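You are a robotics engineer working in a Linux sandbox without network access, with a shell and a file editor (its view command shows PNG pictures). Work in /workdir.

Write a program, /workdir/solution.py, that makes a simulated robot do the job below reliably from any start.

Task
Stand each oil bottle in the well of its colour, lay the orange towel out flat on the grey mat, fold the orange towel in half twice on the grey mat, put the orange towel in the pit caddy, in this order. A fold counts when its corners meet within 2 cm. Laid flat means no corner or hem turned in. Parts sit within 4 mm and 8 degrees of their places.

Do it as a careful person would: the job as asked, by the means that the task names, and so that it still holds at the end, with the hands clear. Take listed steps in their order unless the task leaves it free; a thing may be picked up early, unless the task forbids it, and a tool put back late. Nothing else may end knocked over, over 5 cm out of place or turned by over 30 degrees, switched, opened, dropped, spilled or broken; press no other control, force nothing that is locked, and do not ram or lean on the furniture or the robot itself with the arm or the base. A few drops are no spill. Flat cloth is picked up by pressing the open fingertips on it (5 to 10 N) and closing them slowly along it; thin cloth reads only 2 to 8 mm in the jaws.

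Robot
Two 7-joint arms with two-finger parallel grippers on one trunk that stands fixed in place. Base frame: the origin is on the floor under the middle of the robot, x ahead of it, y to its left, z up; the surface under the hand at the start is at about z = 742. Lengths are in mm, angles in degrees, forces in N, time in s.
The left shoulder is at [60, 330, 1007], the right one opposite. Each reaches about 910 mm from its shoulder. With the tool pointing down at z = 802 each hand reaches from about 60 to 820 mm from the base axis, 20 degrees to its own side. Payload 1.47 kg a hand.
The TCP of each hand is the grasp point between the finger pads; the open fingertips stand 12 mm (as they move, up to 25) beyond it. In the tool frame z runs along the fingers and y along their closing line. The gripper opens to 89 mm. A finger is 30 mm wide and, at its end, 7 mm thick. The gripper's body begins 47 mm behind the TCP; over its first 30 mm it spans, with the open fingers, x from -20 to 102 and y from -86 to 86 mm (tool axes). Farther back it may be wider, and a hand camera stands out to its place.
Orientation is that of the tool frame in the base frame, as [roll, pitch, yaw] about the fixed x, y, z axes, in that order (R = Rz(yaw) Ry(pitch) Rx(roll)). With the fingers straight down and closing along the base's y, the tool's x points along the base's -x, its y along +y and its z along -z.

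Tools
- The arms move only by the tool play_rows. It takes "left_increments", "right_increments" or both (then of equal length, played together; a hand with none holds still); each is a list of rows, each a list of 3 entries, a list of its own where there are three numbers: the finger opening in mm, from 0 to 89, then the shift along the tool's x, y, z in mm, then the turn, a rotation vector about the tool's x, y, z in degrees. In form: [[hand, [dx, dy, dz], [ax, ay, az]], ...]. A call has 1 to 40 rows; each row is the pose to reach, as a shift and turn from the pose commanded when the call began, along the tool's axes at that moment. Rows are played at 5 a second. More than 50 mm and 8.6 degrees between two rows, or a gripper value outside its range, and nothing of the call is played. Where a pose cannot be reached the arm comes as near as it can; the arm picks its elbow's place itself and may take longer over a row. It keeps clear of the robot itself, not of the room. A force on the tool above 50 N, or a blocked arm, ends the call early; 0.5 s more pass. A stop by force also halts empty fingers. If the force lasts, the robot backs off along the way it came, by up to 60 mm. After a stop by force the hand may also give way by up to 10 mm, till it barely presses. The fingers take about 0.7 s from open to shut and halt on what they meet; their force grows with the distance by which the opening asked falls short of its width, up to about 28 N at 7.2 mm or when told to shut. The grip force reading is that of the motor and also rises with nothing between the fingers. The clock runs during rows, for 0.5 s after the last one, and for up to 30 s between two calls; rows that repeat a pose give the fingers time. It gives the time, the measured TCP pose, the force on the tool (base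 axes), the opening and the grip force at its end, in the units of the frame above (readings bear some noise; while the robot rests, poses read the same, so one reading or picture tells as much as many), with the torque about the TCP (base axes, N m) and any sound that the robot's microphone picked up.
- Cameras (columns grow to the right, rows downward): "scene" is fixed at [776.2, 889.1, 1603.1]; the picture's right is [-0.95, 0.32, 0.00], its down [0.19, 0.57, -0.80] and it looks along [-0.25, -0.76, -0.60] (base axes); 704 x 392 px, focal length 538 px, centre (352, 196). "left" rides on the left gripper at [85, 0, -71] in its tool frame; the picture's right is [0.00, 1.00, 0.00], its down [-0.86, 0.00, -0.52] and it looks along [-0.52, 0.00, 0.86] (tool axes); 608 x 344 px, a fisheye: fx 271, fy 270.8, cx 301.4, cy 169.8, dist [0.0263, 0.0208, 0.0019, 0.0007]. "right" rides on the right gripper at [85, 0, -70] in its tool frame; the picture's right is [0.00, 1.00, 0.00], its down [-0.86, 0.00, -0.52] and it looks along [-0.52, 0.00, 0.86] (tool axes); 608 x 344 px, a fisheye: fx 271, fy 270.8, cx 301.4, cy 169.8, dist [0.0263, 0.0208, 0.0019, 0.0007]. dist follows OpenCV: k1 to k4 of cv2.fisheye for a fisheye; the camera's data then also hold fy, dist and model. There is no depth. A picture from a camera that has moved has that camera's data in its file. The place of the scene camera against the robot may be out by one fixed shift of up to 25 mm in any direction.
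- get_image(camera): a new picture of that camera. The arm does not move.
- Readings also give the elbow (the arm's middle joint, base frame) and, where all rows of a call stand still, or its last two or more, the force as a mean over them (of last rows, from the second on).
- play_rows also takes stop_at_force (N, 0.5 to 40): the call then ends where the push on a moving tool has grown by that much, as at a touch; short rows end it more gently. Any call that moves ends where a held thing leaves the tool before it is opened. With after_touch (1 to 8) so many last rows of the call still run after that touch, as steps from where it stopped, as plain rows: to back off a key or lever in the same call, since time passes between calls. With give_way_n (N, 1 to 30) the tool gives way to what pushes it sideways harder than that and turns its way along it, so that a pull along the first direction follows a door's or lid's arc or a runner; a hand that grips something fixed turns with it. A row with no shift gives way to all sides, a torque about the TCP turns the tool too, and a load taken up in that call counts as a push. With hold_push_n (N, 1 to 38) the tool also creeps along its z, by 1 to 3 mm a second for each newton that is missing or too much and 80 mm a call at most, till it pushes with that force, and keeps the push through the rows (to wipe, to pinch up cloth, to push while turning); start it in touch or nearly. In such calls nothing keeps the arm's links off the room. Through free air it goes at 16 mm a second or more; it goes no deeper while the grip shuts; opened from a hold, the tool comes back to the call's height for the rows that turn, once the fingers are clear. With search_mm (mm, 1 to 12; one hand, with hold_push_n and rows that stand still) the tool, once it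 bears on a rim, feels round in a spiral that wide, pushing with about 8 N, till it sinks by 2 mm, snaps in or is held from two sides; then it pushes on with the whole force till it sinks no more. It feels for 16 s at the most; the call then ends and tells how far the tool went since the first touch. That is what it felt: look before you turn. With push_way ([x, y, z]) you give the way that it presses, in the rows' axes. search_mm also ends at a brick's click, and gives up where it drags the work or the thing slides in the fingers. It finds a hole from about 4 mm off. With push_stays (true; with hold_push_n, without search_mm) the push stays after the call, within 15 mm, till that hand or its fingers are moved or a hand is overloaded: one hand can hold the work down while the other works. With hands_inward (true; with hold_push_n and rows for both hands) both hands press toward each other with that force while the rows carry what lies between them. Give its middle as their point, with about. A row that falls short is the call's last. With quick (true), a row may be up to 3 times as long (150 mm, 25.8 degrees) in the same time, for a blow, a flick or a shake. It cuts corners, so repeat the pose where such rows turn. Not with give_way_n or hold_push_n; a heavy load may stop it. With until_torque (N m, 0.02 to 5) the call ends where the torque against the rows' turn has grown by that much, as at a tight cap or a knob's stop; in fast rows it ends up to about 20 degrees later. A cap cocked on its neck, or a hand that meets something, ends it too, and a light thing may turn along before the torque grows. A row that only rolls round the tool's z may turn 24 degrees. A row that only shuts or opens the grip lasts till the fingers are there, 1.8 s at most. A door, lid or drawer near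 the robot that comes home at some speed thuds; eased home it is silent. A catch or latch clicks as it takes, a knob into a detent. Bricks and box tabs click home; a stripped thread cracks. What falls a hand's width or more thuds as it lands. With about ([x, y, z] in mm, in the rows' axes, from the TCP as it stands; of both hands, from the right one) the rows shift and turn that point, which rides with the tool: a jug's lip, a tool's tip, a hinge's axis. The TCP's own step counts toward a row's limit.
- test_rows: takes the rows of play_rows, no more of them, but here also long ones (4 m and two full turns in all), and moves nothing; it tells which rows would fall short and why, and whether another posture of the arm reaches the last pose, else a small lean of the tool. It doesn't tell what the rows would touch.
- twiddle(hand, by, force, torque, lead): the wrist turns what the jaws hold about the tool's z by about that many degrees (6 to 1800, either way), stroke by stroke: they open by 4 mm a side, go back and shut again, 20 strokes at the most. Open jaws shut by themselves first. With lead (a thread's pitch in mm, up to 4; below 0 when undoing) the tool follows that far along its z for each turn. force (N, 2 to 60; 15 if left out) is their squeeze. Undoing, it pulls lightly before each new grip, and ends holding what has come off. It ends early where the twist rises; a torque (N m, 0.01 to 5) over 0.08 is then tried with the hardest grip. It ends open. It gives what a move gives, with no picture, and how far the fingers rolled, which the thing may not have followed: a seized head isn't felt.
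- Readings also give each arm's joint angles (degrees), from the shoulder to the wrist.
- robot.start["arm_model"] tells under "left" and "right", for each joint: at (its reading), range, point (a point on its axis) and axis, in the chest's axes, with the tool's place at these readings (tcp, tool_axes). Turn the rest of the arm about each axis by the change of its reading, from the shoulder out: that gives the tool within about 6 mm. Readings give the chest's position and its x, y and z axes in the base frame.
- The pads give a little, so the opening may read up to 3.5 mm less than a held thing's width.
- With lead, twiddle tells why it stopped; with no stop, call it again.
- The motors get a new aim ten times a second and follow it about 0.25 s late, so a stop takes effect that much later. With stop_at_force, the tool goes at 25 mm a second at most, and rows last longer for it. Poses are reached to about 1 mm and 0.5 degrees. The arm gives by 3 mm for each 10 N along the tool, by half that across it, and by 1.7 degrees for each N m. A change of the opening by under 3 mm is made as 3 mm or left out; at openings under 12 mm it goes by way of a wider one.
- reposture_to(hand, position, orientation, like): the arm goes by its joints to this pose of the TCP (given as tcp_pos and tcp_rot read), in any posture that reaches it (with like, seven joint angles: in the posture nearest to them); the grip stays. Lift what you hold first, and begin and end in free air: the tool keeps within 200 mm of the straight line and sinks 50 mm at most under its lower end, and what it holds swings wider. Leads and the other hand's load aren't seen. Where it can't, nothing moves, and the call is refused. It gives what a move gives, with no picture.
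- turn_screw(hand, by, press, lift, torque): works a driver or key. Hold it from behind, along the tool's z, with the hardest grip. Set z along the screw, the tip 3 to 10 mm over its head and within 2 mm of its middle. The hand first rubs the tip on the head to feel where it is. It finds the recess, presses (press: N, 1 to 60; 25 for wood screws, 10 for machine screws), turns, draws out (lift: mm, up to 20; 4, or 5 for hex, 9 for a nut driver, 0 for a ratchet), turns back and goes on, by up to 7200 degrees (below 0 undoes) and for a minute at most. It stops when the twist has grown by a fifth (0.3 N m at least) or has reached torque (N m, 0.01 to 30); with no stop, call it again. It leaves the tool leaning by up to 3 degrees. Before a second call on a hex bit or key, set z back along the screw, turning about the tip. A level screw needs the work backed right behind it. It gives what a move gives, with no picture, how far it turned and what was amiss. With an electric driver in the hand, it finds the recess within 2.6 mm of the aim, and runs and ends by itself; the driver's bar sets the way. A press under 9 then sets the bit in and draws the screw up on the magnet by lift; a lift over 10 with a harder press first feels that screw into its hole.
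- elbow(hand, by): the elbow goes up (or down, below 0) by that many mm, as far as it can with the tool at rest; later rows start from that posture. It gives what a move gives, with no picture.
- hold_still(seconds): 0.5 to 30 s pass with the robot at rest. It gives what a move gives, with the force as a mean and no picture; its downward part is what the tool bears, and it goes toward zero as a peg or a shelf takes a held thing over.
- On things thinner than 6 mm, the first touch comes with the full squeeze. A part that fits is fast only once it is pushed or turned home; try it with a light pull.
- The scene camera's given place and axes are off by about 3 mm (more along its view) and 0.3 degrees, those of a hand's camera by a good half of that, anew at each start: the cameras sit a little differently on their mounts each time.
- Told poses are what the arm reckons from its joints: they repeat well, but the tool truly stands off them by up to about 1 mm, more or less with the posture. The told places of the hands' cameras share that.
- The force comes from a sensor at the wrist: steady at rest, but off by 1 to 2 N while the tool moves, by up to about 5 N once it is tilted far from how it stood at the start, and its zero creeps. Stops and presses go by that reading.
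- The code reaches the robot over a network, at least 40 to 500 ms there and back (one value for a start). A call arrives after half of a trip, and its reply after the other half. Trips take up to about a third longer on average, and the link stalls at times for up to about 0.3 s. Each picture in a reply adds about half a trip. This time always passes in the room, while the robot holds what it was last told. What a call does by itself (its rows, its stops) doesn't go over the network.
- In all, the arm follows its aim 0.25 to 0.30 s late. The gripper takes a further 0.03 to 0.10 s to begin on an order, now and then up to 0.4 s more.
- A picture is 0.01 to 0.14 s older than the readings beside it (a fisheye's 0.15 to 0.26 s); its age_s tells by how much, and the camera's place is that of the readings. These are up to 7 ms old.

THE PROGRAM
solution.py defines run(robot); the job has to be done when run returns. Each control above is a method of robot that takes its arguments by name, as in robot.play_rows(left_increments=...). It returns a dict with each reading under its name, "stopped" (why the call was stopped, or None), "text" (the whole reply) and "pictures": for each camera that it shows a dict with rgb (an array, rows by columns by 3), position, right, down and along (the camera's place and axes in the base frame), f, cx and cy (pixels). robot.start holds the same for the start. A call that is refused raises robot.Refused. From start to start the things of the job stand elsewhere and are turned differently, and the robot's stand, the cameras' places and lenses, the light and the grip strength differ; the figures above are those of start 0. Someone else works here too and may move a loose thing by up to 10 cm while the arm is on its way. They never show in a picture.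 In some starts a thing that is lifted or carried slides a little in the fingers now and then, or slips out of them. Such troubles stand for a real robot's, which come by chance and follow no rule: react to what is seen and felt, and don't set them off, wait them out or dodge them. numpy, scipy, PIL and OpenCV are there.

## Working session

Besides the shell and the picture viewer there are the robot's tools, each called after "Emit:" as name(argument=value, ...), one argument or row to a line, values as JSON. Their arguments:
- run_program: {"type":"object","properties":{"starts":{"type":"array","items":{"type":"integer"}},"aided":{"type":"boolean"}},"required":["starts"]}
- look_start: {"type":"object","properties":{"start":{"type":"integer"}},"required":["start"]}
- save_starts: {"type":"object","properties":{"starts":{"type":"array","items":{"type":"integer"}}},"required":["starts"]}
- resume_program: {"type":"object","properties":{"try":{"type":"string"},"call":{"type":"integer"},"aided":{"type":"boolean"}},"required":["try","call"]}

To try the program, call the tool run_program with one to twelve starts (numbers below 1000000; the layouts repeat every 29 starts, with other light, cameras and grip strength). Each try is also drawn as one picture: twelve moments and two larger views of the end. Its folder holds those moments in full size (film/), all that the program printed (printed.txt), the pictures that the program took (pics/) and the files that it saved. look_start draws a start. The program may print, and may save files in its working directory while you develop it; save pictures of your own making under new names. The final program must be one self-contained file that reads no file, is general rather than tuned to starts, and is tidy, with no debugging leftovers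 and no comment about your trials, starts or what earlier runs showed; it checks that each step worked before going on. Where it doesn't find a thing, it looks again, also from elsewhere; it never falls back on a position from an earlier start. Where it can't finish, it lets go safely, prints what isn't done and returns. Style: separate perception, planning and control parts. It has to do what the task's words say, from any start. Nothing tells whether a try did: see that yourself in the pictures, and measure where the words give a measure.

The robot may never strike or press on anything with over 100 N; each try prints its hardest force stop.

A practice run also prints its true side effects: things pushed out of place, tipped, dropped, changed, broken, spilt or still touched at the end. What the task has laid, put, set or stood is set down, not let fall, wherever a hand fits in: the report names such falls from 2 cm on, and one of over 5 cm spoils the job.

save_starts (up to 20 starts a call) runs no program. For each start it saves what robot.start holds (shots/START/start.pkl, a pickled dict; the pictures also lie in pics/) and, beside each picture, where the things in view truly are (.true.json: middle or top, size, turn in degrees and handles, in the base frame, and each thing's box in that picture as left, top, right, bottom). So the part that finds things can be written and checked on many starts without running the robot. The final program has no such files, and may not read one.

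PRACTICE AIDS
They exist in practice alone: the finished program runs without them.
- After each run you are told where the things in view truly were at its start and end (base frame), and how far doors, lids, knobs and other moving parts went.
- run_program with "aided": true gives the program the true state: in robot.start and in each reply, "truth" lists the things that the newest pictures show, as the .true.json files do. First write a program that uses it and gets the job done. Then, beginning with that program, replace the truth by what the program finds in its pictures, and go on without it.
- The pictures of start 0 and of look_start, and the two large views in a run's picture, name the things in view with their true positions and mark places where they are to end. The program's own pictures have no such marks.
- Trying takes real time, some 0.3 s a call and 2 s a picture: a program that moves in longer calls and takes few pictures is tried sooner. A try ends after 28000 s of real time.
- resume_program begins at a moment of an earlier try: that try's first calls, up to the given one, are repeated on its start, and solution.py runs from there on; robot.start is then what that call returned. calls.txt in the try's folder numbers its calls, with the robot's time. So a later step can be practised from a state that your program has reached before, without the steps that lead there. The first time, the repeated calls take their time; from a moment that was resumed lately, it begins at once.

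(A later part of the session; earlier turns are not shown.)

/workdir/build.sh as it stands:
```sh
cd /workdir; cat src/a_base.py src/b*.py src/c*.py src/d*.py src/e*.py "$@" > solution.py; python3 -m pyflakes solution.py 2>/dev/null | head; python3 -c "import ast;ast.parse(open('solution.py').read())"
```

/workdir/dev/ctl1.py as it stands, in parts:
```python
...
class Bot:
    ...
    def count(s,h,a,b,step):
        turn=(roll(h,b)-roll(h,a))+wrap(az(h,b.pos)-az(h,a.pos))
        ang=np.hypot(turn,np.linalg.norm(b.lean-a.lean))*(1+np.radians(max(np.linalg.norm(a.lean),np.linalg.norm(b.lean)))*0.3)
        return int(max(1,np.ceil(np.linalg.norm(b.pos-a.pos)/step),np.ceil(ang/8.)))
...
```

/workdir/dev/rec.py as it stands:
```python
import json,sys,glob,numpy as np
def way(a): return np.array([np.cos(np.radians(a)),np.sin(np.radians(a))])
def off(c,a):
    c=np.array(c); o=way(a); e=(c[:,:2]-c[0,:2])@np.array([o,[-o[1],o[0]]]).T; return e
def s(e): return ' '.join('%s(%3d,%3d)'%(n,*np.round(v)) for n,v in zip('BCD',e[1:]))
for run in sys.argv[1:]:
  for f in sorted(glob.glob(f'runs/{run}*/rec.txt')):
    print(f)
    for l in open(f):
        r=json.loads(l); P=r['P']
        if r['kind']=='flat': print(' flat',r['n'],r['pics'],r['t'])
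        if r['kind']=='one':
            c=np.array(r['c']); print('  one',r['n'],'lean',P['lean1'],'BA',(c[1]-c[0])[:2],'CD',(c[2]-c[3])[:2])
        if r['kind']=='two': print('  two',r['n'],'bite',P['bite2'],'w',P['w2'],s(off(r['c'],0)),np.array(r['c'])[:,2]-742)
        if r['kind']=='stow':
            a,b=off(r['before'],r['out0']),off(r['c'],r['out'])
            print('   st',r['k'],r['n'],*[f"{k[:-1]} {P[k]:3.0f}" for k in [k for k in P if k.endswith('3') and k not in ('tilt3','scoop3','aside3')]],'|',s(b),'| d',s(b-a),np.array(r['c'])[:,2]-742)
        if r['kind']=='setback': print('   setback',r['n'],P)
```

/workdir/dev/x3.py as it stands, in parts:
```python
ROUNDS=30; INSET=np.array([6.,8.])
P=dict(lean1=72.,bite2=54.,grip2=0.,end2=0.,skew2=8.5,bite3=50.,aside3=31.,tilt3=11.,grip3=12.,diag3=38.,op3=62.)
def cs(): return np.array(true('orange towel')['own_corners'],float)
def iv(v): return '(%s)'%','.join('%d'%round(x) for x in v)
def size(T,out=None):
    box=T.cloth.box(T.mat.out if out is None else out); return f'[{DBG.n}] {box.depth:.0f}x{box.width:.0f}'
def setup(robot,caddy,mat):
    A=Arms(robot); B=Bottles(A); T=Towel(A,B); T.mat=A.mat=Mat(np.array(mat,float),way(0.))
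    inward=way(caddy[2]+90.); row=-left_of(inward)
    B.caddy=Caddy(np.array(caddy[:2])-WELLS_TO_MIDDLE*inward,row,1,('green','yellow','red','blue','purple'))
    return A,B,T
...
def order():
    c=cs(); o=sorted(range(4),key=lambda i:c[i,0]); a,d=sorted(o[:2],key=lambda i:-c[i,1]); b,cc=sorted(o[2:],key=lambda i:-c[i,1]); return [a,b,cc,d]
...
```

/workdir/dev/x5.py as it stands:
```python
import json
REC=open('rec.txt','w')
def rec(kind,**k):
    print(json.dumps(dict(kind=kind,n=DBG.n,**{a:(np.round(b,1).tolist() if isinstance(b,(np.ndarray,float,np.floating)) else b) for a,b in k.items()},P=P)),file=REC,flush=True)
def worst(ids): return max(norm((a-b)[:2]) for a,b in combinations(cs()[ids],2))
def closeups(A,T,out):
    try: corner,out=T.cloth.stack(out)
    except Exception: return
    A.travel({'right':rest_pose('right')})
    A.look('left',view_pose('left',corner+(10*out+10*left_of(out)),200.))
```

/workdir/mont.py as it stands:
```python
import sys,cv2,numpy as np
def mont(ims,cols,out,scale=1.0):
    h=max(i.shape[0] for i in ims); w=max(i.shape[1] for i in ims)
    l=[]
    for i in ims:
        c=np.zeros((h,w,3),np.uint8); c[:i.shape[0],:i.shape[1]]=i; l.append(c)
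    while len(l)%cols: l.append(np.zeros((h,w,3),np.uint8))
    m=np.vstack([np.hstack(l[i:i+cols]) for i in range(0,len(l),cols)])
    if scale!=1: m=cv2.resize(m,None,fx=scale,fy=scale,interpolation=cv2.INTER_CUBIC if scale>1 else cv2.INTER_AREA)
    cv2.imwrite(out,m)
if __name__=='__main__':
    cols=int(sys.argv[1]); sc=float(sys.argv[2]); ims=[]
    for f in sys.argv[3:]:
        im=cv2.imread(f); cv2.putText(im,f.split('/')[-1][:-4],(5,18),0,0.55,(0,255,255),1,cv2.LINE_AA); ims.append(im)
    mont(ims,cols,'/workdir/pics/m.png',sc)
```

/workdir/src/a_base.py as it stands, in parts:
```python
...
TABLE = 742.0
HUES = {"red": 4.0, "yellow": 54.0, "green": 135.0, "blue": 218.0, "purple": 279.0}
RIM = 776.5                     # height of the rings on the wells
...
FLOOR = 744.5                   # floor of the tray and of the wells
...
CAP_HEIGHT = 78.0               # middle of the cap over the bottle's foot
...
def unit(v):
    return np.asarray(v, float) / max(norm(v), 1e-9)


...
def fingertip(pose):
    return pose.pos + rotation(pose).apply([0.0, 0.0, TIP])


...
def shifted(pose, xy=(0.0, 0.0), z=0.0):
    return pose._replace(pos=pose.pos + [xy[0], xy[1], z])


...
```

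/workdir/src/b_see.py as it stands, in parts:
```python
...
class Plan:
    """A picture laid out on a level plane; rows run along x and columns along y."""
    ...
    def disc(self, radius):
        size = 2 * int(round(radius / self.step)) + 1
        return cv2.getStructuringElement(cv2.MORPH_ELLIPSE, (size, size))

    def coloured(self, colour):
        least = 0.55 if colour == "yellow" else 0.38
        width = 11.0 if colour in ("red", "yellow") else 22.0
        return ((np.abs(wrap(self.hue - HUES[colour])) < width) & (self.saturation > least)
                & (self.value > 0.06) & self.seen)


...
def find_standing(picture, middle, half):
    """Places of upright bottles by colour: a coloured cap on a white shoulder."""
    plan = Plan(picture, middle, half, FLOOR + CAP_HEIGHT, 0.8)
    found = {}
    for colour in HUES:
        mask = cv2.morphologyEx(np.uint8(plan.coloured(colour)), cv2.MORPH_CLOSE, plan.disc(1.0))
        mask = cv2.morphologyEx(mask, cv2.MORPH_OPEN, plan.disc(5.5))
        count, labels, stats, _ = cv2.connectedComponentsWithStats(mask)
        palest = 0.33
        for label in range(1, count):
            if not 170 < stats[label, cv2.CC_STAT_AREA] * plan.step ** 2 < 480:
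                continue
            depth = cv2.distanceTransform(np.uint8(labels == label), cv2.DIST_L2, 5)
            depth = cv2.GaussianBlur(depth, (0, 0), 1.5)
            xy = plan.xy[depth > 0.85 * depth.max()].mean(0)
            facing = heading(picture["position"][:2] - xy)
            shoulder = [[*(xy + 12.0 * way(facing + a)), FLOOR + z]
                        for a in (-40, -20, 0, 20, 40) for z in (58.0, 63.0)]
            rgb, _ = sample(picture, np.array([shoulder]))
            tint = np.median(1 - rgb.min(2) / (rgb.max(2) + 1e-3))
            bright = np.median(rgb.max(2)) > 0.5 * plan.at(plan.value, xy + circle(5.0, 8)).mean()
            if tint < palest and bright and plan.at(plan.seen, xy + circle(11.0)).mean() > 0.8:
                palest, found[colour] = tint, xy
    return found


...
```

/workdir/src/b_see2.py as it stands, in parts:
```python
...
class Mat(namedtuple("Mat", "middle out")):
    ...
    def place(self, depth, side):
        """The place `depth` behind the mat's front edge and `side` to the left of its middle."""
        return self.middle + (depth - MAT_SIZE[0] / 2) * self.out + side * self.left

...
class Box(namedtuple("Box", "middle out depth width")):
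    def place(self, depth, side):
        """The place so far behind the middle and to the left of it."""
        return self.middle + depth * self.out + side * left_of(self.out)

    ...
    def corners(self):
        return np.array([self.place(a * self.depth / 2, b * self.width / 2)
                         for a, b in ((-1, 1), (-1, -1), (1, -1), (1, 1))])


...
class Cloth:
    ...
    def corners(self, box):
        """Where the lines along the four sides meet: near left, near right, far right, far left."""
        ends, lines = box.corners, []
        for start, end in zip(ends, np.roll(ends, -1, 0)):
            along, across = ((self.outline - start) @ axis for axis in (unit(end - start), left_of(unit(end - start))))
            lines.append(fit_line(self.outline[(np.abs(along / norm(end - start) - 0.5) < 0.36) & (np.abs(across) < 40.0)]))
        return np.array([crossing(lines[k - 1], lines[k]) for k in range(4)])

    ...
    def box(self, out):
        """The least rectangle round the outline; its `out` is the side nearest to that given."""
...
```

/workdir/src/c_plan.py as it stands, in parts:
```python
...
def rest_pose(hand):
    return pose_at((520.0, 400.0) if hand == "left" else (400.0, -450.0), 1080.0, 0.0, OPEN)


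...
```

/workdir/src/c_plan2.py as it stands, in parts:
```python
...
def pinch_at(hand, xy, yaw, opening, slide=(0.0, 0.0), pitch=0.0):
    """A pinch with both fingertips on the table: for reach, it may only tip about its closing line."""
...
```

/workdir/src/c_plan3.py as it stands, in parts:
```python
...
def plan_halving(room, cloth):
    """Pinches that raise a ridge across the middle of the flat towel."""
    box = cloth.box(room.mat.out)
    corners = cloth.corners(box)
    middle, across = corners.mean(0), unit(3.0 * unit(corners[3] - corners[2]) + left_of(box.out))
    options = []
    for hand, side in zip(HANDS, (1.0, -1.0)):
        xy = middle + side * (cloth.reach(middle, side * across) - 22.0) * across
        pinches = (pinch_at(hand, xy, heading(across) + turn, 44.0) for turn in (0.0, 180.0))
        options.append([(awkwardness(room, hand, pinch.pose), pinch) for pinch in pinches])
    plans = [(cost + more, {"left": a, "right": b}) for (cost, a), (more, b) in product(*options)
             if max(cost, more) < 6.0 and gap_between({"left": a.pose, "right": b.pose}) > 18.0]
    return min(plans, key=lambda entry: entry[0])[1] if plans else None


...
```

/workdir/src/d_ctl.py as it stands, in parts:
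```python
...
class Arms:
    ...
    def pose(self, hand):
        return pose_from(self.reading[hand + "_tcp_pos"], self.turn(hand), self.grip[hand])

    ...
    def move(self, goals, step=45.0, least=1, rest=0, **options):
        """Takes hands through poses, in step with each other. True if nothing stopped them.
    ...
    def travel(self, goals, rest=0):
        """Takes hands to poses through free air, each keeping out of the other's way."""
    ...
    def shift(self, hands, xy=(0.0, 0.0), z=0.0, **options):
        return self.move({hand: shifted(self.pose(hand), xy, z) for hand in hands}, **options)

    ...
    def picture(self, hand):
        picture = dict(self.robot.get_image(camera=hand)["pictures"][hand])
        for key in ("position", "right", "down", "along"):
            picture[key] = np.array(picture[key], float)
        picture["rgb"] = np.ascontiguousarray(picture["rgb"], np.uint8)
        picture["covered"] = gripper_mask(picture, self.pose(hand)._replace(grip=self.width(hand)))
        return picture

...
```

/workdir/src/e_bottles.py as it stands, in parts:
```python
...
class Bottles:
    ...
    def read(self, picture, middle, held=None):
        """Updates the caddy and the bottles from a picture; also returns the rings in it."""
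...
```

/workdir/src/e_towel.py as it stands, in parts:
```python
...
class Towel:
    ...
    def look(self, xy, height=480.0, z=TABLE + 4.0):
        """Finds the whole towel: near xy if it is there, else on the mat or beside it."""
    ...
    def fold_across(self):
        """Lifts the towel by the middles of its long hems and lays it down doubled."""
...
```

```bash
cd /workdir && sed -i "s/'bite',P\['bite2'\]/'grip',P.get('grip2')/; s/\*\[f\"{k\[:-1\]} {P\[k\]:3.0f}\" for k in \[k for k in P if k.endswith('3') and k not in ('tilt3','scoop3','aside3')\]\]/'w',P['w3']/" dev/rec.py && python3 dev/rec.py 080; grep -c blocked runs/080*/log.txt; grep -v '^   \. ' runs/080_start114942/log.txt | head -60
```

```text
runs/080_start114942/rec.txt
runs/080_start130576/rec.txt
 flat 24 4 314.6
  one 26 lean 72.0 BA [4. 8.] CD [9. 8.]
  two 27 grip 0.0 w 12.0 B(  4,  8) C( -1,  6) D( -4, -8) [ 2.  7. 22. 22.]
   st 2 30 w 16.8 | B(  6,  7) C(  5,  4) D(  0,-11) | d B(  2, -1) C(  6, -2) D(  3, -3) [ 6. 13. 29. 32.]
 flat 38 7 799.5
  one 40 lean 72.0 BA [ 6. -2.] CD [10. -2.]
  two 41 grip 0.0 w 10.0 B(  6, -2) C(  7, -6) D(  3,-26) [ 2.  9. 14. 23.]
   setback 43 {'lean1': 72.0, 'bite2': 54.0, 'grip2': 0.0, 'end2': 0.0, 'skew2': 8.5, 'bite3': 50.0, 'aside3': 31.0, 'tilt3': 11.0, 'grip3': 12.0, 'diag3': 38.0, 'op3': 62.0, 'w2': 10.0, 'w3': 14.8}
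runs/080_start245288/rec.txt
 flat 28 5 460.4
  one 30 lean 72.0 BA [9. 3.] CD [11.  4.]
  two 31 grip 0.0 w 12.0 B( 10,  3) C(  9,  4) D(  2,-11) [ 2.  8. 22. 22.]
   st 2 34 w 15.6 | B( 32,  5) C( 35,  6) D( 24, -6) | d B( 22,  2) C( 26,  2) D( 22,  5) [ 5.  5. 13. 18.]
 flat 41 6 954.0
  one 43 lean 72.0 BA [ 8. -2.] CD [10.  0.]
  two 44 grip 0.0 w 10.8 B(  9, -1) C(  6,  2) D(  3,-15) [ 2.  7. 13. 22.]
   st 2 47 w 15.9 | B( 13, -1) C( 11,  2) D(  5,-16) | d B(  4,  0) C(  5,  0) D(  2, -1) [ 5.  6. 15. 24.]
runs/080_start430037/rec.txt
 flat 35 11 549.0
  one 37 lean 72.0 BA [7. 6.] CD [8. 5.]
  two 38 grip 6.0 w 11.2 B(  8,  6) C(  9,  5) D(  8,-15) [ 2.  7. 13. 28.]
   st 2 41 w 14.7 | B( 83, 75) C( 77, 75) D( 73, 54) | d B( 75, 68) C( 68, 70) D( 65, 69) [10.  5. 12. 23.]
 flat 52 10 1127.5
  one 54 lean 72.0 BA [6. 7.] CD [12.  7.]
  two 55 grip 0.0 w 11.2 B(  6,  7) C(  9, 10) D(  4, -4) [ 2. 10. 16. 22.]
   setback 57 {'lean1': 72.0, 'bite2': 54.0, 'grip2': 0.0, 'end2': 0.0, 'skew2': 8.5, 'bite3': 50.0, 'aside3': 31.0, 'tilt3': 11.0, 'grip3': 12.0, 'diag3': 38.0, 'op3': 62.0, 'w2': 11.2, 'w3': 14.3}
runs/080_start451673/rec.txt
 flat 26 6 464.2
  one 28 lean 72.0 BA [ 5. 13.] CD [10. 14.]
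  two 29 grip 6.0 w 9.5 B(  5, 13) C(  2, 17) D( -5,  5) [ 2.  5. 15. 23.]
   st 2 32 w 17.3 | B(  3, 13) C( -3, 18) D( -7,  9) | d B( -2,  0) C( -5,  1) D( -2,  4) [ 5.  7. 18. 25.]
 flat 39 6 912.9
  one 41 lean 72.0 BA [2. 9.] CD [12.  9.]
  two 42 grip 6.0 w 9.2 B(  2,  8) C( -4, 22) D(-11,  0) [ 3.  8.  9. 21.]
   st 2 45 w 15.3 | B(  9,  5) C(  8, 20) D( -8,  1) | d B(  7, -3) C( 12, -2) D(  3,  1) [ 5.  6. 15. 25.]
runs/080_start473702/rec.txt
 flat 26 7 420.3
  one 29 lean 72.0 BA [14.  2.] CD [10.  2.]
  two 30 grip 0.0 w 9.2 B( 14,  3) C( 16,  7) D( 11,-11) [ 2.  8. 13. 23.]
   st 2 33 w 15.6 | B( 68, 59) C( 62, 64) D( 59, 48) | d B( 54, 56) C( 46, 57) D( 48, 59) [ 6.  7. 11. 20.]
 flat 48 14 1198.6
  one 51 lean 72.0 BA [10.  3.] CD [14.  5.]
  two 52 grip 6.0 w 12.8 B( 11,  3) C( 14,  3) D( 12,-14) [ 2.  9. 15. 24.]
   st 2 55 w 16.0 | B( 26, 23) C( 21, 29) D( 19, 16) | d B( 15, 20) C(  7, 26) D(  7, 30) [ 6.  7.  9. 27.]
runs/080_start543800/rec.txt
 flat 27 3 279.4
  one 30 lean 72.0 BA [9. 4.] CD [14.  3.]
  two 31 grip 6.0 w 13.9 B(  9,  4) C( 15,  2) D(  5,-14) [ 2.  6. 17. 21.]
   st 2 34 w 15.1 | B( 23,110) C( 24,111) D( 15, 94) | d B( 15,106) C(  9,108) D( 10,107) [ 9.  7. 13. 23.]
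 flat 48 13 936.6
  one 50 lean 72.0 BA [8. 4.] CD [24.  2.]
  two 51 grip 6.0 w 12.8 B(  7,  4) C( 11,  6) D(-10, -6) [ 3.  9. 15. 23.]
   st 2 54 w 15.1 | B( 29, -1) C( 27,  6) D( 11, -9) | d B( 22, -5) C( 16,  0) D( 21, -3) [ 8.  7. 12. 30.]
runs/080_start62857/rec.txt
 flat 23 4 314.7
  one 25 lean 72.0 BA [4. 2.] CD [7. 4.]
  two 26 grip 6.0 w 12.0 B(  4,  3) C( 10, -2) D(  8,-19) [ 2.  8. 11. 25.]
   st 2 29 w 16.8 | B( 20,  1) C( 23, -3) D( 19,-18) | d B( 16, -2) C( 13, -1) D( 10,  1) [ 6.  5. 10. 26.]
 flat 38 8 785.5
  one 41 lean 72.0 BA [ 7. -3.] CD [ 8. -2.]
  two 42 grip 0.0 w 13.1 B(  8, -2) C( 11,  0) D(  6,-17) [ 2. 10. 16. 20.]
   st 2 45 w 16.0 | B( 15,  9) C( 14,  9) D( 13, -7) | d B(  7, 11) C(  3,  9) D(  6, 10) [ 5.  6. 13. 24.]
runs/080_start726039/rec.txt
 flat 24 5 350.2
  one 26 lean 72.0 BA [3. 9.] CD [9. 9.]
  two 27 grip 6.0 w 9.2 B(  3,  8) C( -3,  7) D( -7, -9) [ 2.  7. 22. 22.]
   st 2 30 w 17.2 | B(  2, 13) C( -2, 16) D( -6,  6) | d B( -1,  5) C(  1,  9) D(  1, 15) [ 7.  9. 20. 23.]
 flat 39 8 860.5
  one 41 lean 72.0 BA [4. 8.] CD [12.  7.]
  two 42 grip 6.0 w 12.4 B(  4,  8) C(  7,  2) D(  0,-12) [ 2.  6. 14. 22.]
   st 2 45 w 15.2 | B( 81, 57) C( 80, 55) D( 74, 46) | d B( 77, 49) C( 73, 53) D( 74, 58) [10.  7. 13. 24.]
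runs/080_start728692/rec.txt
 flat 24 4 346.2
  one 26 lean 72.0 BA [8. 1.] CD [13.  0.]
  two 27 grip 0.0 w 12.0 B(  8,  1) C( 13, -6) D(  7,-21) [ 2.  8. 12. 23.]
   st 2 30 w 16.4 | B( 25,  0) C( 26, -2) D( 20,-15) | d B( 18, -1) C( 13,  4) D( 13,  6) [ 5.  5. 11. 26.]
 flat 38 7 883.5
  one 40 lean 72.0 BA [-3.  8.] CD [12. 10.]
  two 41 grip 6.0 w 12.0 B( -3,  9) C(  0,  3) D( -5,-12) [ 2.  4. 24. 23.]
   st 2 44 w 18.0 | B(  0,  7) C( -1,  8) D( -7, -8) | d B(  3, -2) C( -1,  5) D( -3,  4) [ 5. 10. 21. 30.]
runs/080_start765275/rec.txt
 flat 27 6 522.0
  one 29 lean 72.0 BA [4. 1.] CD [13.  1.]
  two 30 grip 6.0 w 10.4 B(  4,  1) C(  7,  1) D(  3,-19) [ 2.  9. 15. 26.]
   st 2 33 w 16.9 | B(  5,  1) C(  2,  3) D( -1,-13) | d B(  1,  0) C( -5,  2) D( -4,  6) [ 7. 12. 18. 30.]
 flat 39 5 1033.3
  one 41 lean 72.0 BA [4. 4.] CD [11.  2.]
  two 42 grip 0.0 w 9.1 B(  4,  4) C(  6,  1) D(  3,-18) [ 2.  8. 14. 25.]
   st 2 45 w 16.4 | B(  5,  2) C(  3,  4) D( -2, -8) | d B(  1, -2) C( -3,  3) D( -5, 10) [15. 24. 31. 48.]
runs/080_start808192/rec.txt
 flat 26 3 337.4
  one 28 lean 72.0 BA [ 3. 10.] CD [14. 10.]
  two 29 grip 0.0 w 9.0 B(  3, 11) C(  4, 13) D( -5, -2) [ 2.  8. 17. 21.]
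   st 2 32 w 16.3 | B(  0, 12) C(  0, 17) D(-15,  7) | d B( -3,  1) C( -4,  4) D(-10,  9) [ 6. 13. 29. 34.]
 flat 46 13 1304.1
  one 48 lean 72.0 BA [8. 3.] CD [15.  2.]
  two 49 grip 0.0 w 9.6 B(  8,  4) C( 14,  2) D(  0,-10) [ 2.  8. 12. 24.]
   st 2 52 w 15.7 | B( 21,  1) C( 27,  4) D( 17, -9) | d B( 13, -4) C( 13,  2) D( 17,  1) [ 8.  5. 11. 29.]
runs/080_start114942/log.txt:0
runs/080_start130576/log.txt:0
runs/080_start245288/log.txt:0
runs/080_start430037/log.txt:0
runs/080_start451673/log.txt:0
runs/080_start473702/log.txt:0
runs/080_start543800/log.txt:0
runs/080_start62857/log.txt:0
runs/080_start726039/log.txt:0
runs/080_start728692/log.txt:0
runs/080_start765275/log.txt:0
runs/080_start808192/log.txt:0
pic 1 left [[387, 249, 743], [467, 315, 755], [409, 333, 758], [429, 130, 743]] 0.28
pic 2 left [[387, 249, 743], [467, 315, 755], [409, 333, 758], [429, 130, 743]] 0.28
survey Caddy(middle=array([511.68191756,  88.59898158]), row=array([-0.0809796 ,  0.99671576]), side=-1, order=('purple', 'blue', 'red', 'yellow', 'green')) {'red': array([628.11446641,  70.59428775]), 'green': array([578.80526006,  35.7987322 ]), 'blue': array([574.38468863,  94.5187322 ])} ['purple', 'blue', 'red', 'yellow', 'green']
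green BottleGrasp(grip=Grip(depth=0.0, height=66.0, width=26.0, opening=46.0, release=42.0, turns=(0.0, 180.0), pitches=range(0, 21, 5)), pitch=0, pick_yaw=274.6448751988718, place_yaw=274.6448751988718)
pic 3 left [[387, 249, 743], [467, 315, 755], [409, 333, 758], [429, 130, 743]] 0.28
pic 4 left [[387, 249, 743], [467, 315, 755], [409, 333, 758], [429, 130, 743]] 0.28
pic 5 left [[387, 249, 743], [467, 315, 755], [409, 333, 758], [429, 130, 743]] 0.28
   foot [506.9, 159.3] ring [-0.8, 0.7] 0.42 0.2
SEAT green (0, 0) -1.3
red BottleGrasp(grip=Grip(depth=0.0, height=66.0, width=26.0, opening=46.0, release=42.0, turns=(0.0, 180.0), pitches=range(0, 21, 5)), pitch=0, pick_yaw=274.6448751988718, place_yaw=274.6448751988718)
pic 6 left [[387, 249, 743], [467, 315, 755], [409, 333, 758], [429, 130, 743]] 0.28
pic 7 left [[387, 249, 743], [467, 315, 755], [409, 333, 758], [429, 130, 743]] 0.28
pic 8 left [[387, 249, 743], [467, 315, 755], [409, 333, 758], [429, 130, 743]] 0.28
   foot [513.8, 88.0] ring [-0.6, -0.1] 0.35 0.34
pic 9 left [[387, 249, 743], [467, 315, 755], [409, 333, 758], [429, 130, 743]] 0.28
   foot [512.6, 89.8] ring [-0.7, -0.1] 0.45 0.37
SEAT red (0, 0) -0.4
blue BottleGrasp(grip=Grip(depth=0.0, height=66.0, width=26.0, opening=46.0, release=42.0, turns=(0.0, 180.0), pitches=range(0, 21, 5)), pitch=0, pick_yaw=274.6448751988718, place_yaw=274.6448751988718)
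pic 10 left [[387, 249, 743], [467, 315, 755], [409, 333, 758], [429, 130, 743]] 0.28
pic 11 left [[387, 249, 743], [467, 315, 755], [409, 333, 758], [429, 130, 743]] 0.28
pic 12 left [[387, 249, 743], [467, 315, 755], [409, 333, 758], [429, 130, 743]] 0.28
   foot [515.9, 54.2] ring [-0.3, 0.1] 0.4 0.31
SEAT blue (0, 0) -0.1
pic 13 left [[387, 249, 743], [467, 315, 755], [409, 333, 758], [429, 130, 743]] 0.28
survey Caddy(middle=array([511.19018601,  88.79825564]), row=array([-0.07720647,  0.99701513]), side=-1, order=('purple', 'blue', 'red', 'yellow', 'green')) {'red': array([510.73510858,  89.2848776 ]), 'green': array([505.92726544, 160.40383184]), 'blue': array([513.50627975,  53.12752024])} ['purple', 'yellow']
pic 14 left [[387, 249, 743], [467, 315, 755], [409, 333, 758], [429, 130, 743]] 0.28
survey Caddy(middle=array([510.31276544,  89.23971221]), row=array([-0.07841774,  0.99692059]), side=-1, order=('purple', 'blue', 'red', 'yellow', 'green')) {'red': array([509.55045491,  90.06810452]), 'green': array([504.96168644, 160.68564146]), 'blue': array([512.8361692 ,  53.27667595])} ['purple', 'yellow']
pic 15 left [[387, 249, 743], [467, 315, 755], [409, 333, 758], [429, 130, 743]] 0.28
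survey Caddy(middle=array([511.80319214,  88.28408683]), row=array([-0.07991173,  0.99680194]), side=-1, order=('purple', 'blue', 'red', 'yellow', 'green')) {'red': array([510.93482584,  88.80353229]), 'green': array([506.28760362, 159.78686562]), 'blue': array([514.31260362,  52.67686562]), 'purple': array([624.00957331, 127.06413835])} ['purple', 'yellow']
purple BottleGrasp(grip=Grip(depth=0.0, height=66.0, width=26.0, opening=46.0, release=42.0, turns=(0.0, 180.0), pitches=range(0, 21, 5)), pitch=0, pick_yaw=274.5834921829637, place_yaw=274.5834921829637)
pic 16 left [[387, 249, 743], [467, 315, 755], [409, 333, 758], [429, 130, 743]] 0.28
pic 17 left [[387, 249, 743], [467, 315, 755], [409, 333, 758], [429, 130, 743]] 0.28
pic 18 left [[387, 249, 743], [467, 315, 755], [409, 333, 758], [429, 130, 743]] 0.28
   foot [519.3, 19.3] ring [-0.6, -0.1] 0.37 0.2
SEAT purple (0, 0) 1.0
pic 19 left [[387, 249, 743], [467, 315, 755], [409, 333, 758], [429, 130, 743]] 0.28
survey Caddy(middle=array([510.97703779,  88.80181841]), row=array([-0.0760032 ,  0.99710757]), side=-1, order=('purple', 'blue', 'red', 'yellow', 'green')) {'red': array([510.4175407 ,  89.14501616]), 'green': array([505.62031848, 160.32834949]), 'blue': array([513.43634412,  52.84245206]), 'purple': array([516.83061259,  17.21952596])} ['yellow']
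pic 20 left [[387, 249, 743], [467, 315, 755], [409, 333, 758], [429, 130, 743]] 0.28
survey Caddy(middle=array([510.94022126,  88.95889071]), row=array([-0.07587858,  0.99711706]), side=-1, order=('purple', 'blue', 'red', 'yellow', 'green')) {'red': array([510.70185061,  89.35228265]), 'green': array([505.46175737, 160.48142018]), 'blue': array([513.37084828,  52.94202624]), 'purple': array([516.65056856,  17.39330829])} ['yellow']
pic 21 left [[387, 249, 743], [467, 315, 755], [409, 333, 758], [429, 130, 743]] 0.28
survey Caddy(middle=array([510.20533062,  89.30318419]), row=array([-0.07602098,  0.99710622]), side=-1, order=('purple', 'blue', 'red', 'yellow', 'green')) {'red': array([509.49828502,  89.55160459]), 'green': array([505.04315305, 160.65228885]), 'blue': array([512.6759074 ,  53.33715237]), 'purple': array([516.15283047,  17.89099853])} ['yellow']
pic 22 left [[387, 249, 743], [467, 315, 755], [409, 333, 758], [429, 130, 743]] 0.28
survey Caddy(middle=array([511.60561969,  88.54902457]), row=array([-0.07772729,  0.99697466]), side=-1, order=('purple', 'blue', 'red', 'yellow', 'green')) {'red': array([511.05934008,  89.02349513]), 'green': array([506.01078321, 160.05099938]), 'blue': array([514.33723482,  52.62454777]), 'purple': array([517.39723482,  16.94454777])} ['yellow']
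pic 23 left [[387, 249, 743], [467, 315, 755], [409, 333, 758], [429, 130, 743]] 0.28
survey Caddy(middle=array([511.30692539,  88.98296733]), row=array([-0.07713078,  0.99702098]), side=-1, order=('purple', 'blue', 'red', 'yellow', 'green')) {'red': array([510.7148548 ,  89.69541611]), 'green': array([505.82611531, 160.6641556 ]), 'blue': array([514.83860208,  51.97166883]), 'purple': array([516.58397245,  17.60129846])} ['yellow']
pic 24 left [[387, 249, 743], [467, 315, 755], [409, 333, 758], [429, 130, 743]] 0.28
survey Caddy(middle=array([511.17312199,  88.5184525 ]), row=array([-0.07818278,  0.99693904]), side=-1, order=('purple', 'blue', 'red', 'yellow', 'green')) {'red': array([510.4904322 ,  89.33361108]), 'green': array([505.59207723, 160.10555913]), 'blue': array([514.79084037,  51.38422332]), 'purple': array([516.51328935,  17.19646822])} ['yellow']
pic 25 left [[387, 249, 743], [467, 315, 755], [409, 333, 758], [429, 130, 743]] 0.28
survey Caddy(middle=array([510.08750005,  89.34752274]), row=array([-0.07568414,  0.99713184]), side=-1, order=('purple', 'blue', 'red', 'yellow', 'green')) {'red': array([509.6606462 ,  89.92465743]), 'green': array([504.77415971, 160.87092134]), 'blue': array([512.45837024,  53.17928047]), 'purple': array([515.95364689,  17.53879464])} ['yellow']
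pic 26 left [[387, 249, 743], [467, 315, 755], [409, 333, 758], [429, 130, 743]] 0.28
survey Caddy(middle=array([511.73661877,  88.10617337]), row=array([-0.07698165,  0.99703251]), side=-1, order=('purple', 'blue', 'red', 'yellow', 'green')) {'red': array([511.36773646,  88.75588072]), 'green': array([506.1810698 , 159.57365849]), 'blue': array([514.17063501,  52.00612226]), 'purple': array([517.6010698 ,  16.41699183])} ['yellow']
```

```bash
cd /workdir && cat dev/raw.py dev/show.py | head -80; python3 dev/raw.py 2 080_start114942 19 22
```

```text
import sys,glob,pickle; sys.path.insert(0,'/workdir/dev')
from show import *
# raw.py COLS RUN_start a b [x0 x1 y0 y1]
box=list(map(int,sys.argv[5:9])) or [0,608,0,344]
ims=[]
for n in range(int(sys.argv[3]),int(sys.argv[4])+1):
    f=glob.glob(f'/workdir/runs/{sys.argv[2]}/v_{n:02d}_*')
    if f:
        im=pickle.load(open(f[0],'rb'))['pic']['rgb'][box[2]:box[3],box[0]:box[1],::-1].copy(); cv2.putText(im,str(n),(3,14),0,0.5,(0,255,255),1); ims.append(im)
mont(ims,int(sys.argv[1]),'/workdir/pics/m.png',1)
import sys,glob,pickle,os; sys.path.insert(0,'/workdir'); os.chdir('/tmp')
from solution import *
from mont import mont
def show(f,half=(230,230),step=1.3,label=None,pinch=None):
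    d=pickle.load(open(f,'rb')); p=d['pic']; t=[t for t in d['truth'] if t['name']=='orange towel']
    c=find_towel(p,p['position'][:2]); mid=c.middle if c else p['position'][:2]
    plan=Plan(p,mid,half,746,step)
    im=np.clip(plan.rgb[...,::-1]*255*0.85/np.percentile(plan.value,97)*(0.5+0.5*plan.seen[...,None]),0,255).astype(np.uint8)[::-1,::-1].copy()
    def px(q): k=(np.asarray(q)[:2]-plan.origin)/plan.step; return (int(im.shape[1]-1-k[1]),int(im.shape[0]-1-k[0]))
    txt=label or f.split('runs/')[1].replace('start','').replace('/v_',' ')[:-9]
    if c:
        for q in c.outline[::2]: cv2.circle(im,px(q),0,(0,255,0),-1)
        for k in c.tips(): cv2.putText(im,f'{k.angle:.0f}',px(k.xy-18*k.inward+[-5,10]),0,0.4,(0,255,0),1,cv2.LINE_AA)
        b=c.box([1,0]); txt+=f' {c.spread:.2f} {b.depth:.0f}x{b.width:.0f}'+('' if c.whole else ' CUT')
    if t:
        txt+=f" o{t[0]['lies_open']}"
        for i,q in enumerate(t[0]['own_corners']):
            q=np.array(q); z=q[2]; q=p['position']+(q-p['position'])*(746-p['position'][2])/(q[2]-p['position'][2])
            cv2.circle(im,px(q),2,(255,0,0),-1); cv2.putText(im,f'{i}'+(f':{z-742:.0f}' if z>748 else ''),px(q),0,0.45,(255,255,0),1,cv2.LINE_AA)
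    for h,(q,yaw,lean) in (pinch or {}).items():
        q=np.array(q[:2]); cv2.line(im,px(q-25*way(yaw+90)),px(q+25*way(yaw+90)),(0,0,0) if h=='left' else (255,0,0),2)
    cv2.putText(im,txt,(3,14),0,0.45,(0,255,255),1,cv2.LINE_AA); return im
if __name__=='__main__':
    mont([show('/workdir/'+f) for f in sys.argv[2:]],int(sys.argv[1]),'/workdir/pics/m.png',1)
```

View /workdir/pics/m.png

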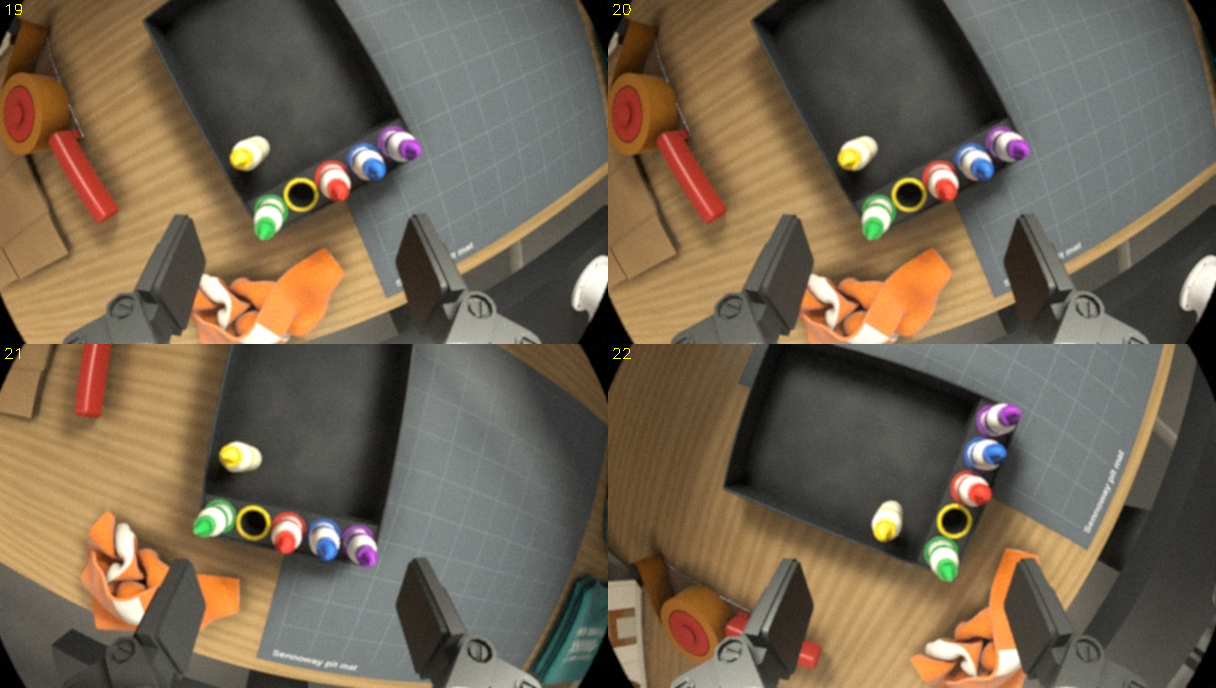

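```bash
cd /workdir && cat > /tmp/t.py <<'EOF'
import sys; sys.path.insert(0,'/workdir/dev')
from show import *
ims=[]
for n,col,xy in ((19,'yellow',(570,150)),(21,'yellow',(570,150)),(22,'yellow',(570,150)),(13,'purple',(622,126)),(2,'purple',(622,126)),(2,'yellow',(570,150))):
    p=pickle.load(open(glob.glob(f'/workdir/runs/080_start114942/v_{n:02d}_*')[0],'rb'))['pic']
    plan=Plan(p,xy,30.,FLOOR+CAP_HEIGHT,0.8)
    m=np.uint8(plan.coloured(col)); m2=cv2.morphologyEx(cv2.morphologyEx(m,cv2.MORPH_CLOSE,plan.disc(1.0)),cv2.MORPH_OPEN,plan.disc(5.5))
    print(n,col,m.sum()*.64,m2.sum()*.64,find_standing(p,xy,30.))
    row=[plan.rgb[...,::-1],np.dstack([plan.saturation]*3),np.dstack([m]*3),np.dstack([m2]*3)]
    ims.append(cv2.resize(np.uint8(np.vstack(row)*255),None,fx=2.5,fy=2.5,interpolation=0))
    print(np.round(plan.saturation[24:52:2,38],2))
mont(ims,6,'/workdir/pics/m.png',1)
EOF
python3 /tmp/t.py; cat dev/chk_b2.py; ls shots | wc -l
```

```text
19 yellow 279.68 0.0 {}
[0.41 0.62 0.76 0.9  0.87 0.71 0.59 0.49 0.47 0.55 0.66 0.59 0.29 0.11]
21 yellow 277.12 0.0 {}
[0.48 0.68 0.82 0.94 0.85 0.7  0.57 0.48 0.49 0.58 0.68 0.46 0.15 0.1 ]
22 yellow 267.52 0.0 {}
[0.33 0.54 0.71 0.86 0.94 0.83 0.67 0.53 0.47 0.52 0.63 0.69 0.42 0.16]
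13 purple 217.6 0.0 {}
[0.23 0.28 0.48 0.56 0.57 0.55 0.58 0.59 0.6  0.58 0.57 0.59 0.56 0.39]
2 purple 238.72 231.04 {'purple': array([623.34545455, 127.49090909])}
[0.21 0.21 0.43 0.55 0.6  0.6  0.6  0.6  0.6  0.59 0.58 0.59 0.56 0.43]
2 yellow 299.52 0.0 {}
[0.43 0.61 0.78 0.93 0.92 0.77 0.63 0.54 0.52 0.57 0.69 0.65 0.33 0.1 ]
import sys,glob,pickle,os; sys.path.insert(0,'/workdir'); os.chdir('/tmp')
from solution import *
import solution
from multiprocessing import Pool
def one(f):
    d=pickle.load(open(f,'rb')); p=d['pic']
    if d.get('width',0)<80 or not d['truth'] or 'covered' not in p: return None
    T={t['name'].split()[0]:t for t in d['truth'] if 'oil' in t['name']}
    if len(T)<5: return None
    mid=np.mean([t['centre'][:2] for t in T.values()],0)
    if norm(p['position'][:2]-mid)>330 or p['position'][2]>1200: return None
    B=find_standing(p,mid,320)
    pl=Plan(p,mid,200,FLOOR+CAP_HEIGHT,2.)
    e={c:(round(norm(B[c]-t['centre'][:2]),1) if c in B else None) for c,t in T.items() if t['tilt']<5 and pl.at(pl.seen,np.array(t['centre'][:2])+circle(14.)).min()>0.9}
    return f[14:],round(p['position'][2]-742),round(norm(p['position'][:2]-mid)),e
fs=sorted(glob.glob('/workdir/runs/*/v_*left.pkl'))
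with Pool(2) as P: R=[r for r in P.map(one,fs) if r]
n=sum(len(r[3]) for r in R); bad=0
for f,z,off,e in R:
    b={c:v for c,v in e.items() if v is None or v>8}
    if b: print(f,z,off,b); bad+=len(b)
print(len(R),n,bad)
29
```

View /workdir/pics/m.png

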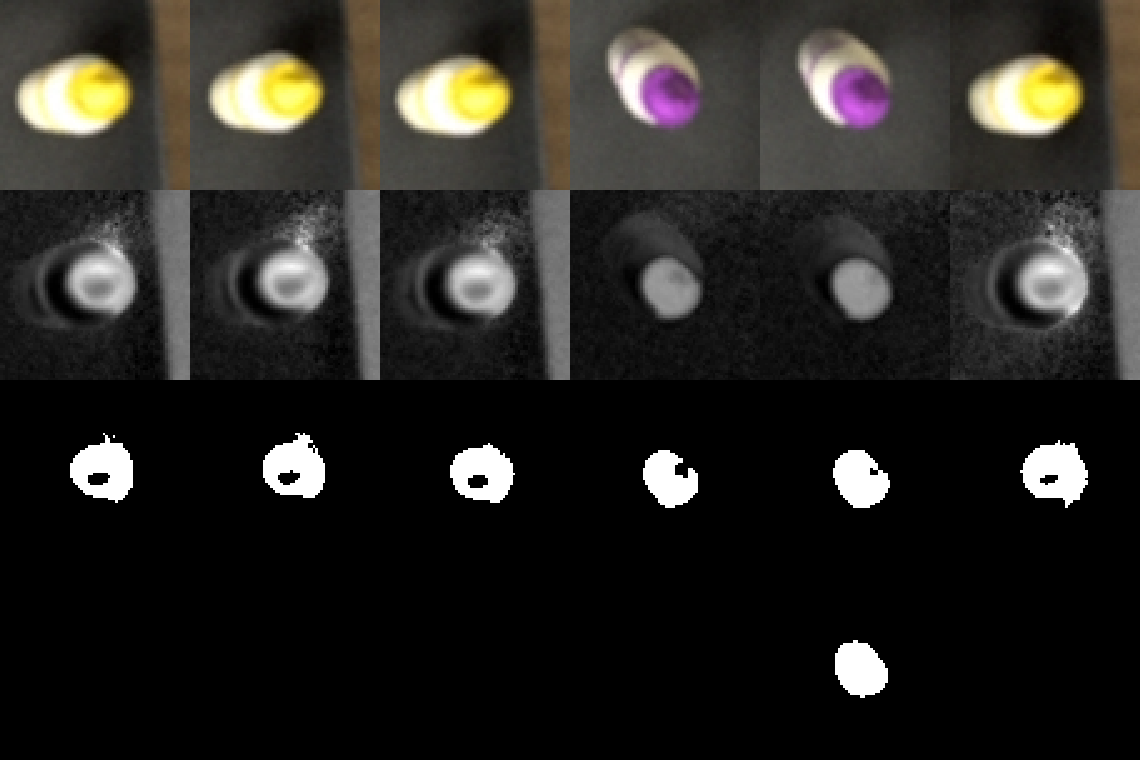

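```bash
cd /workdir && python3 - <<'EOF'
def sub(f,a,b):
    s=open(f).read(); assert s.count(a)==1,(f,a,s.count(a)); open(f,'w').write(s.replace(a,b))
sub('src/b_see.py','''        width = 11.0 if colour in ("red", "yellow") else 22.0
''','''        width = 11.0 if colour in ("red", "yellow") else 28.0
''')
sub('src/a_base.py','"purple": 279.0','"purple": 283.0')
sub('src/b_see.py','''        mask = cv2.morphologyEx(mask, cv2.MORPH_OPEN, plan.disc(5.5))
        count,''','''        _, gaps, stats, _ = cv2.connectedComponentsWithStats(1 - mask)
        mask[stats[gaps, cv2.CC_STAT_AREA] * plan.step ** 2 < 110.0] = 1        # glare on the cap
        mask = cv2.morphologyEx(mask, cv2.MORPH_OPEN, plan.disc(5.5))
        count,''')
EOF
sh build.sh dev/x3.py; sed -i "s#runs/\*/v_\*left#runs/0[5-9]*/v_*left#" dev/chk_b2.py; time python3 dev/chk_b2.py | tail -40
```

```text
072_start101/v_41_left.pkl 165 191 {'green': None}
072_start101/v_43_left.pkl 163 189 {'green': None}
072_start101/v_45_left.pkl 167 183 {'green': None}
073_start1/v_04_left.pkl 294 273 {'yellow': None, 'red': None}
073_start1/v_05_left.pkl 294 273 {'yellow': None, 'red': None}
073_start1/v_06_left.pkl 294 273 {'yellow': None, 'red': None}
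073_start1/v_07_left.pkl 294 273 {'yellow': None, 'red': None}
073_start1/v_08_left.pkl 294 273 {'yellow': None, 'red': None}
073_start1/v_09_left.pkl 294 273 {'yellow': None, 'red': None}
073_start1/v_10_left.pkl 294 273 {'yellow': None, 'red': None}
073_start1/v_11_left.pkl 294 273 {'yellow': None, 'red': None}
073_start1/v_12_left.pkl 294 273 {'yellow': None, 'red': None}
073_start1/v_13_left.pkl 294 273 {'yellow': None, 'red': None}
075_start104/v_31_left.pkl 200 169 {'yellow': None, 'red': None}
075_start104/v_33_left.pkl 200 164 {'yellow': None, 'red': None}
075_start107/v_28_left.pkl 200 188 {'yellow': None, 'red': None}
075_start107/v_30_left.pkl 200 178 {'green': None, 'yellow': None, 'red': None}
075_start108/v_02_left.pkl 431 48 {'yellow': None}
075_start109/v_30_left.pkl 201 160 {'green': None, 'yellow': None, 'red': None}
075_start109/v_32_left.pkl 200 145 {'green': None, 'yellow': None, 'red': None}
075_start110/v_37_left.pkl 200 245 {'green': None, 'yellow': None}
075_start111/v_34_left.pkl 201 249 {'green': None}
075_start112/v_34_left.pkl 198 166 {'yellow': None, 'red': None}
075_start112/v_36_left.pkl 200 157 {'green': None, 'yellow': None, 'red': None}
075_start113/v_01_left.pkl 431 132 {'green': 11.6, 'red': 8.5, 'blue': 8.7}
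075_start114/v_29_left.pkl 200 178 {'yellow': None, 'red': None, 'blue': None}
075_start114/v_31_left.pkl 200 170 {'yellow': None, 'red': None, 'blue': None}
080_start114942/v_01_left.pkl 429 24 {'blue': None, 'purple': None}
080_start430037/v_56_left.pkl 201 164 {'yellow': None}
080_start451673/v_30_left.pkl 198 169 {'yellow': None, 'red': None}
080_start451673/v_43_left.pkl 200 169 {'green': None, 'yellow': None, 'red': None}
080_start473702/v_31_left.pkl 200 191 {'red': None, 'blue': None}
080_start473702/v_53_left.pkl 199 189 {'red': None, 'blue': None}
080_start726039/v_46_left.pkl 200 247 {'green': None}
080_start728692/v_28_left.pkl 201 170 {'yellow': None, 'red': None}
080_start728692/v_42_left.pkl 202 173 {'yellow': None, 'red': None}
080_start765275/v_34_left.pkl 201 247 {'green': None}
080_start808192/v_30_left.pkl 200 179 {'yellow': None, 'red': None}
080_start808192/v_50_left.pkl 200 184 {'yellow': None, 'red': None}
387 1295 81
real	0m34.892s
user	0m55.641s
sys	0m7.815s
```

```bash
cd /workdir && for s in 62857 543800; do grep -n "get_image" runs/080_start$s/calls.txt | sed -n '22,31p' | cut -c1-80; done; head -3 runs/080_start62857/calls.txt | cut -c1-200
```

```text
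164:164 258.7 s get_image
198:198 314.8 s get_image
219:219 365.6 s get_image
221:221 367.2 s get_image
240:240 397.7 s get_image
256:256 414.3 s get_image
258:258 416.2 s get_image
281:281 461.1 s get_image
284:284 464.1 s get_image
287:287 467.8 s get_image
97:97 135.4 s get_image
104:104 146.2 s get_image
108:108 152.6 s get_image
112:112 158.7 s get_image
143:143 223.6 s get_image
171:171 279.4 s get_image
190:190 332.5 s get_image
192:192 333.9 s get_image
196:196 339.7 s get_image
212:212 368.2 s get_image
1 3.1 s reposture_to
2 6.4 s reposture_to
3 8.8 s play_rows
```

```bash
cd /workdir && python3 - <<'EOF'
def sub(f,a,b):
    s=open(f).read(); assert s.count(a)==1,(f,a,s.count(a)); open(f,'w').write(s.replace(a,b))
sub('src/c_plan3.py','''    middle, across = corners.mean(0), unit(''','''    middle, across = corners.mean(0) + P['ridge1'] * box.out, unit(''')
EOF
sed -i "s/^P=dict(lean1=72./P=dict(ridge1=4.,lean1=0./" dev/x3.py
cat > dev/x7.py <<'EOF'
def drag(T,ids,hand,xy,d,force=3.,grip=0.,yaw=0.,tag=''):
    A=T.arms; c0=cs()[ids]
    p=pinch_at(hand,xy,yaw,grip).pose
    A.move({hand:shifted(p,z=50.)})
    A.move({hand:shifted(p,z=-12.)},step=5.,stop_at_force=2.)
    z=fingertip(A.pose(hand))[2]-TABLE
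    A.move({hand:A.pose(hand)},least=3,hold_push_n=force)
    p0=A.pose(hand).pos
    A.move({hand:shifted(A.pose(hand),d)},least=4,rest=2,hold_push_n=force)
    got=A.pose(hand).pos-p0; f=A.force(hand)
    A.shift([hand],z=40.,step=15.,rest=1)
    A.picture(hand); c=cs()[ids]
    print(tag,'F',force,'g',grip,'d',iv(d),'got',iv(got),'z%.0f'%z,'f',iv(f),'moved',*[n+iv(v) for n,v in zip('ABCD',c-c0)],'| BA',iv((c[1]-c[0])[:2]),'CD',iv((c[2]-c[3])[:2]),'DA',iv((c[3]-c[0])[:2]))
EOF
cat > dev/e81.py <<'EOF'
def run(robot):
    A,B,T=setup(robot,(678,102,78),(615,-155))
    T.look(T.mat.place(230,0)); ids=order(); print('ids',ids)
    T.fold_across(); c=cs()[ids]; print('BA',iv((c[1]-c[0])[:2]),'CD',iv((c[2]-c[3])[:2]),size(T))
    A.travel({'right':rest_pose('right')})
    for force,grip,inset,d in ((3,0,(25,25),10),(3,0,(25,25),-10),(5,40,(35,25),10),(5,40,(35,25),-10),(2,0,(20,60),10),(2,0,(20,60),-10),(2,60,(45,25),10)):
        c=cs()[ids][:,:2]
        if d>0: drag(T,ids,'left',c[1]-inset,np.array([0.,d]),force,grip,-90. if grip else 0.)
        else: drag(T,ids,'left',c[2]-np.array(inset)*[1,-1],np.array([0.,d]),force,grip,-90. if grip else 0.)
EOF
sh build.sh dev/x3.py dev/x5.py dev/x7.py dev/e81.py dev/hook.py
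```

```text
(no output)
```

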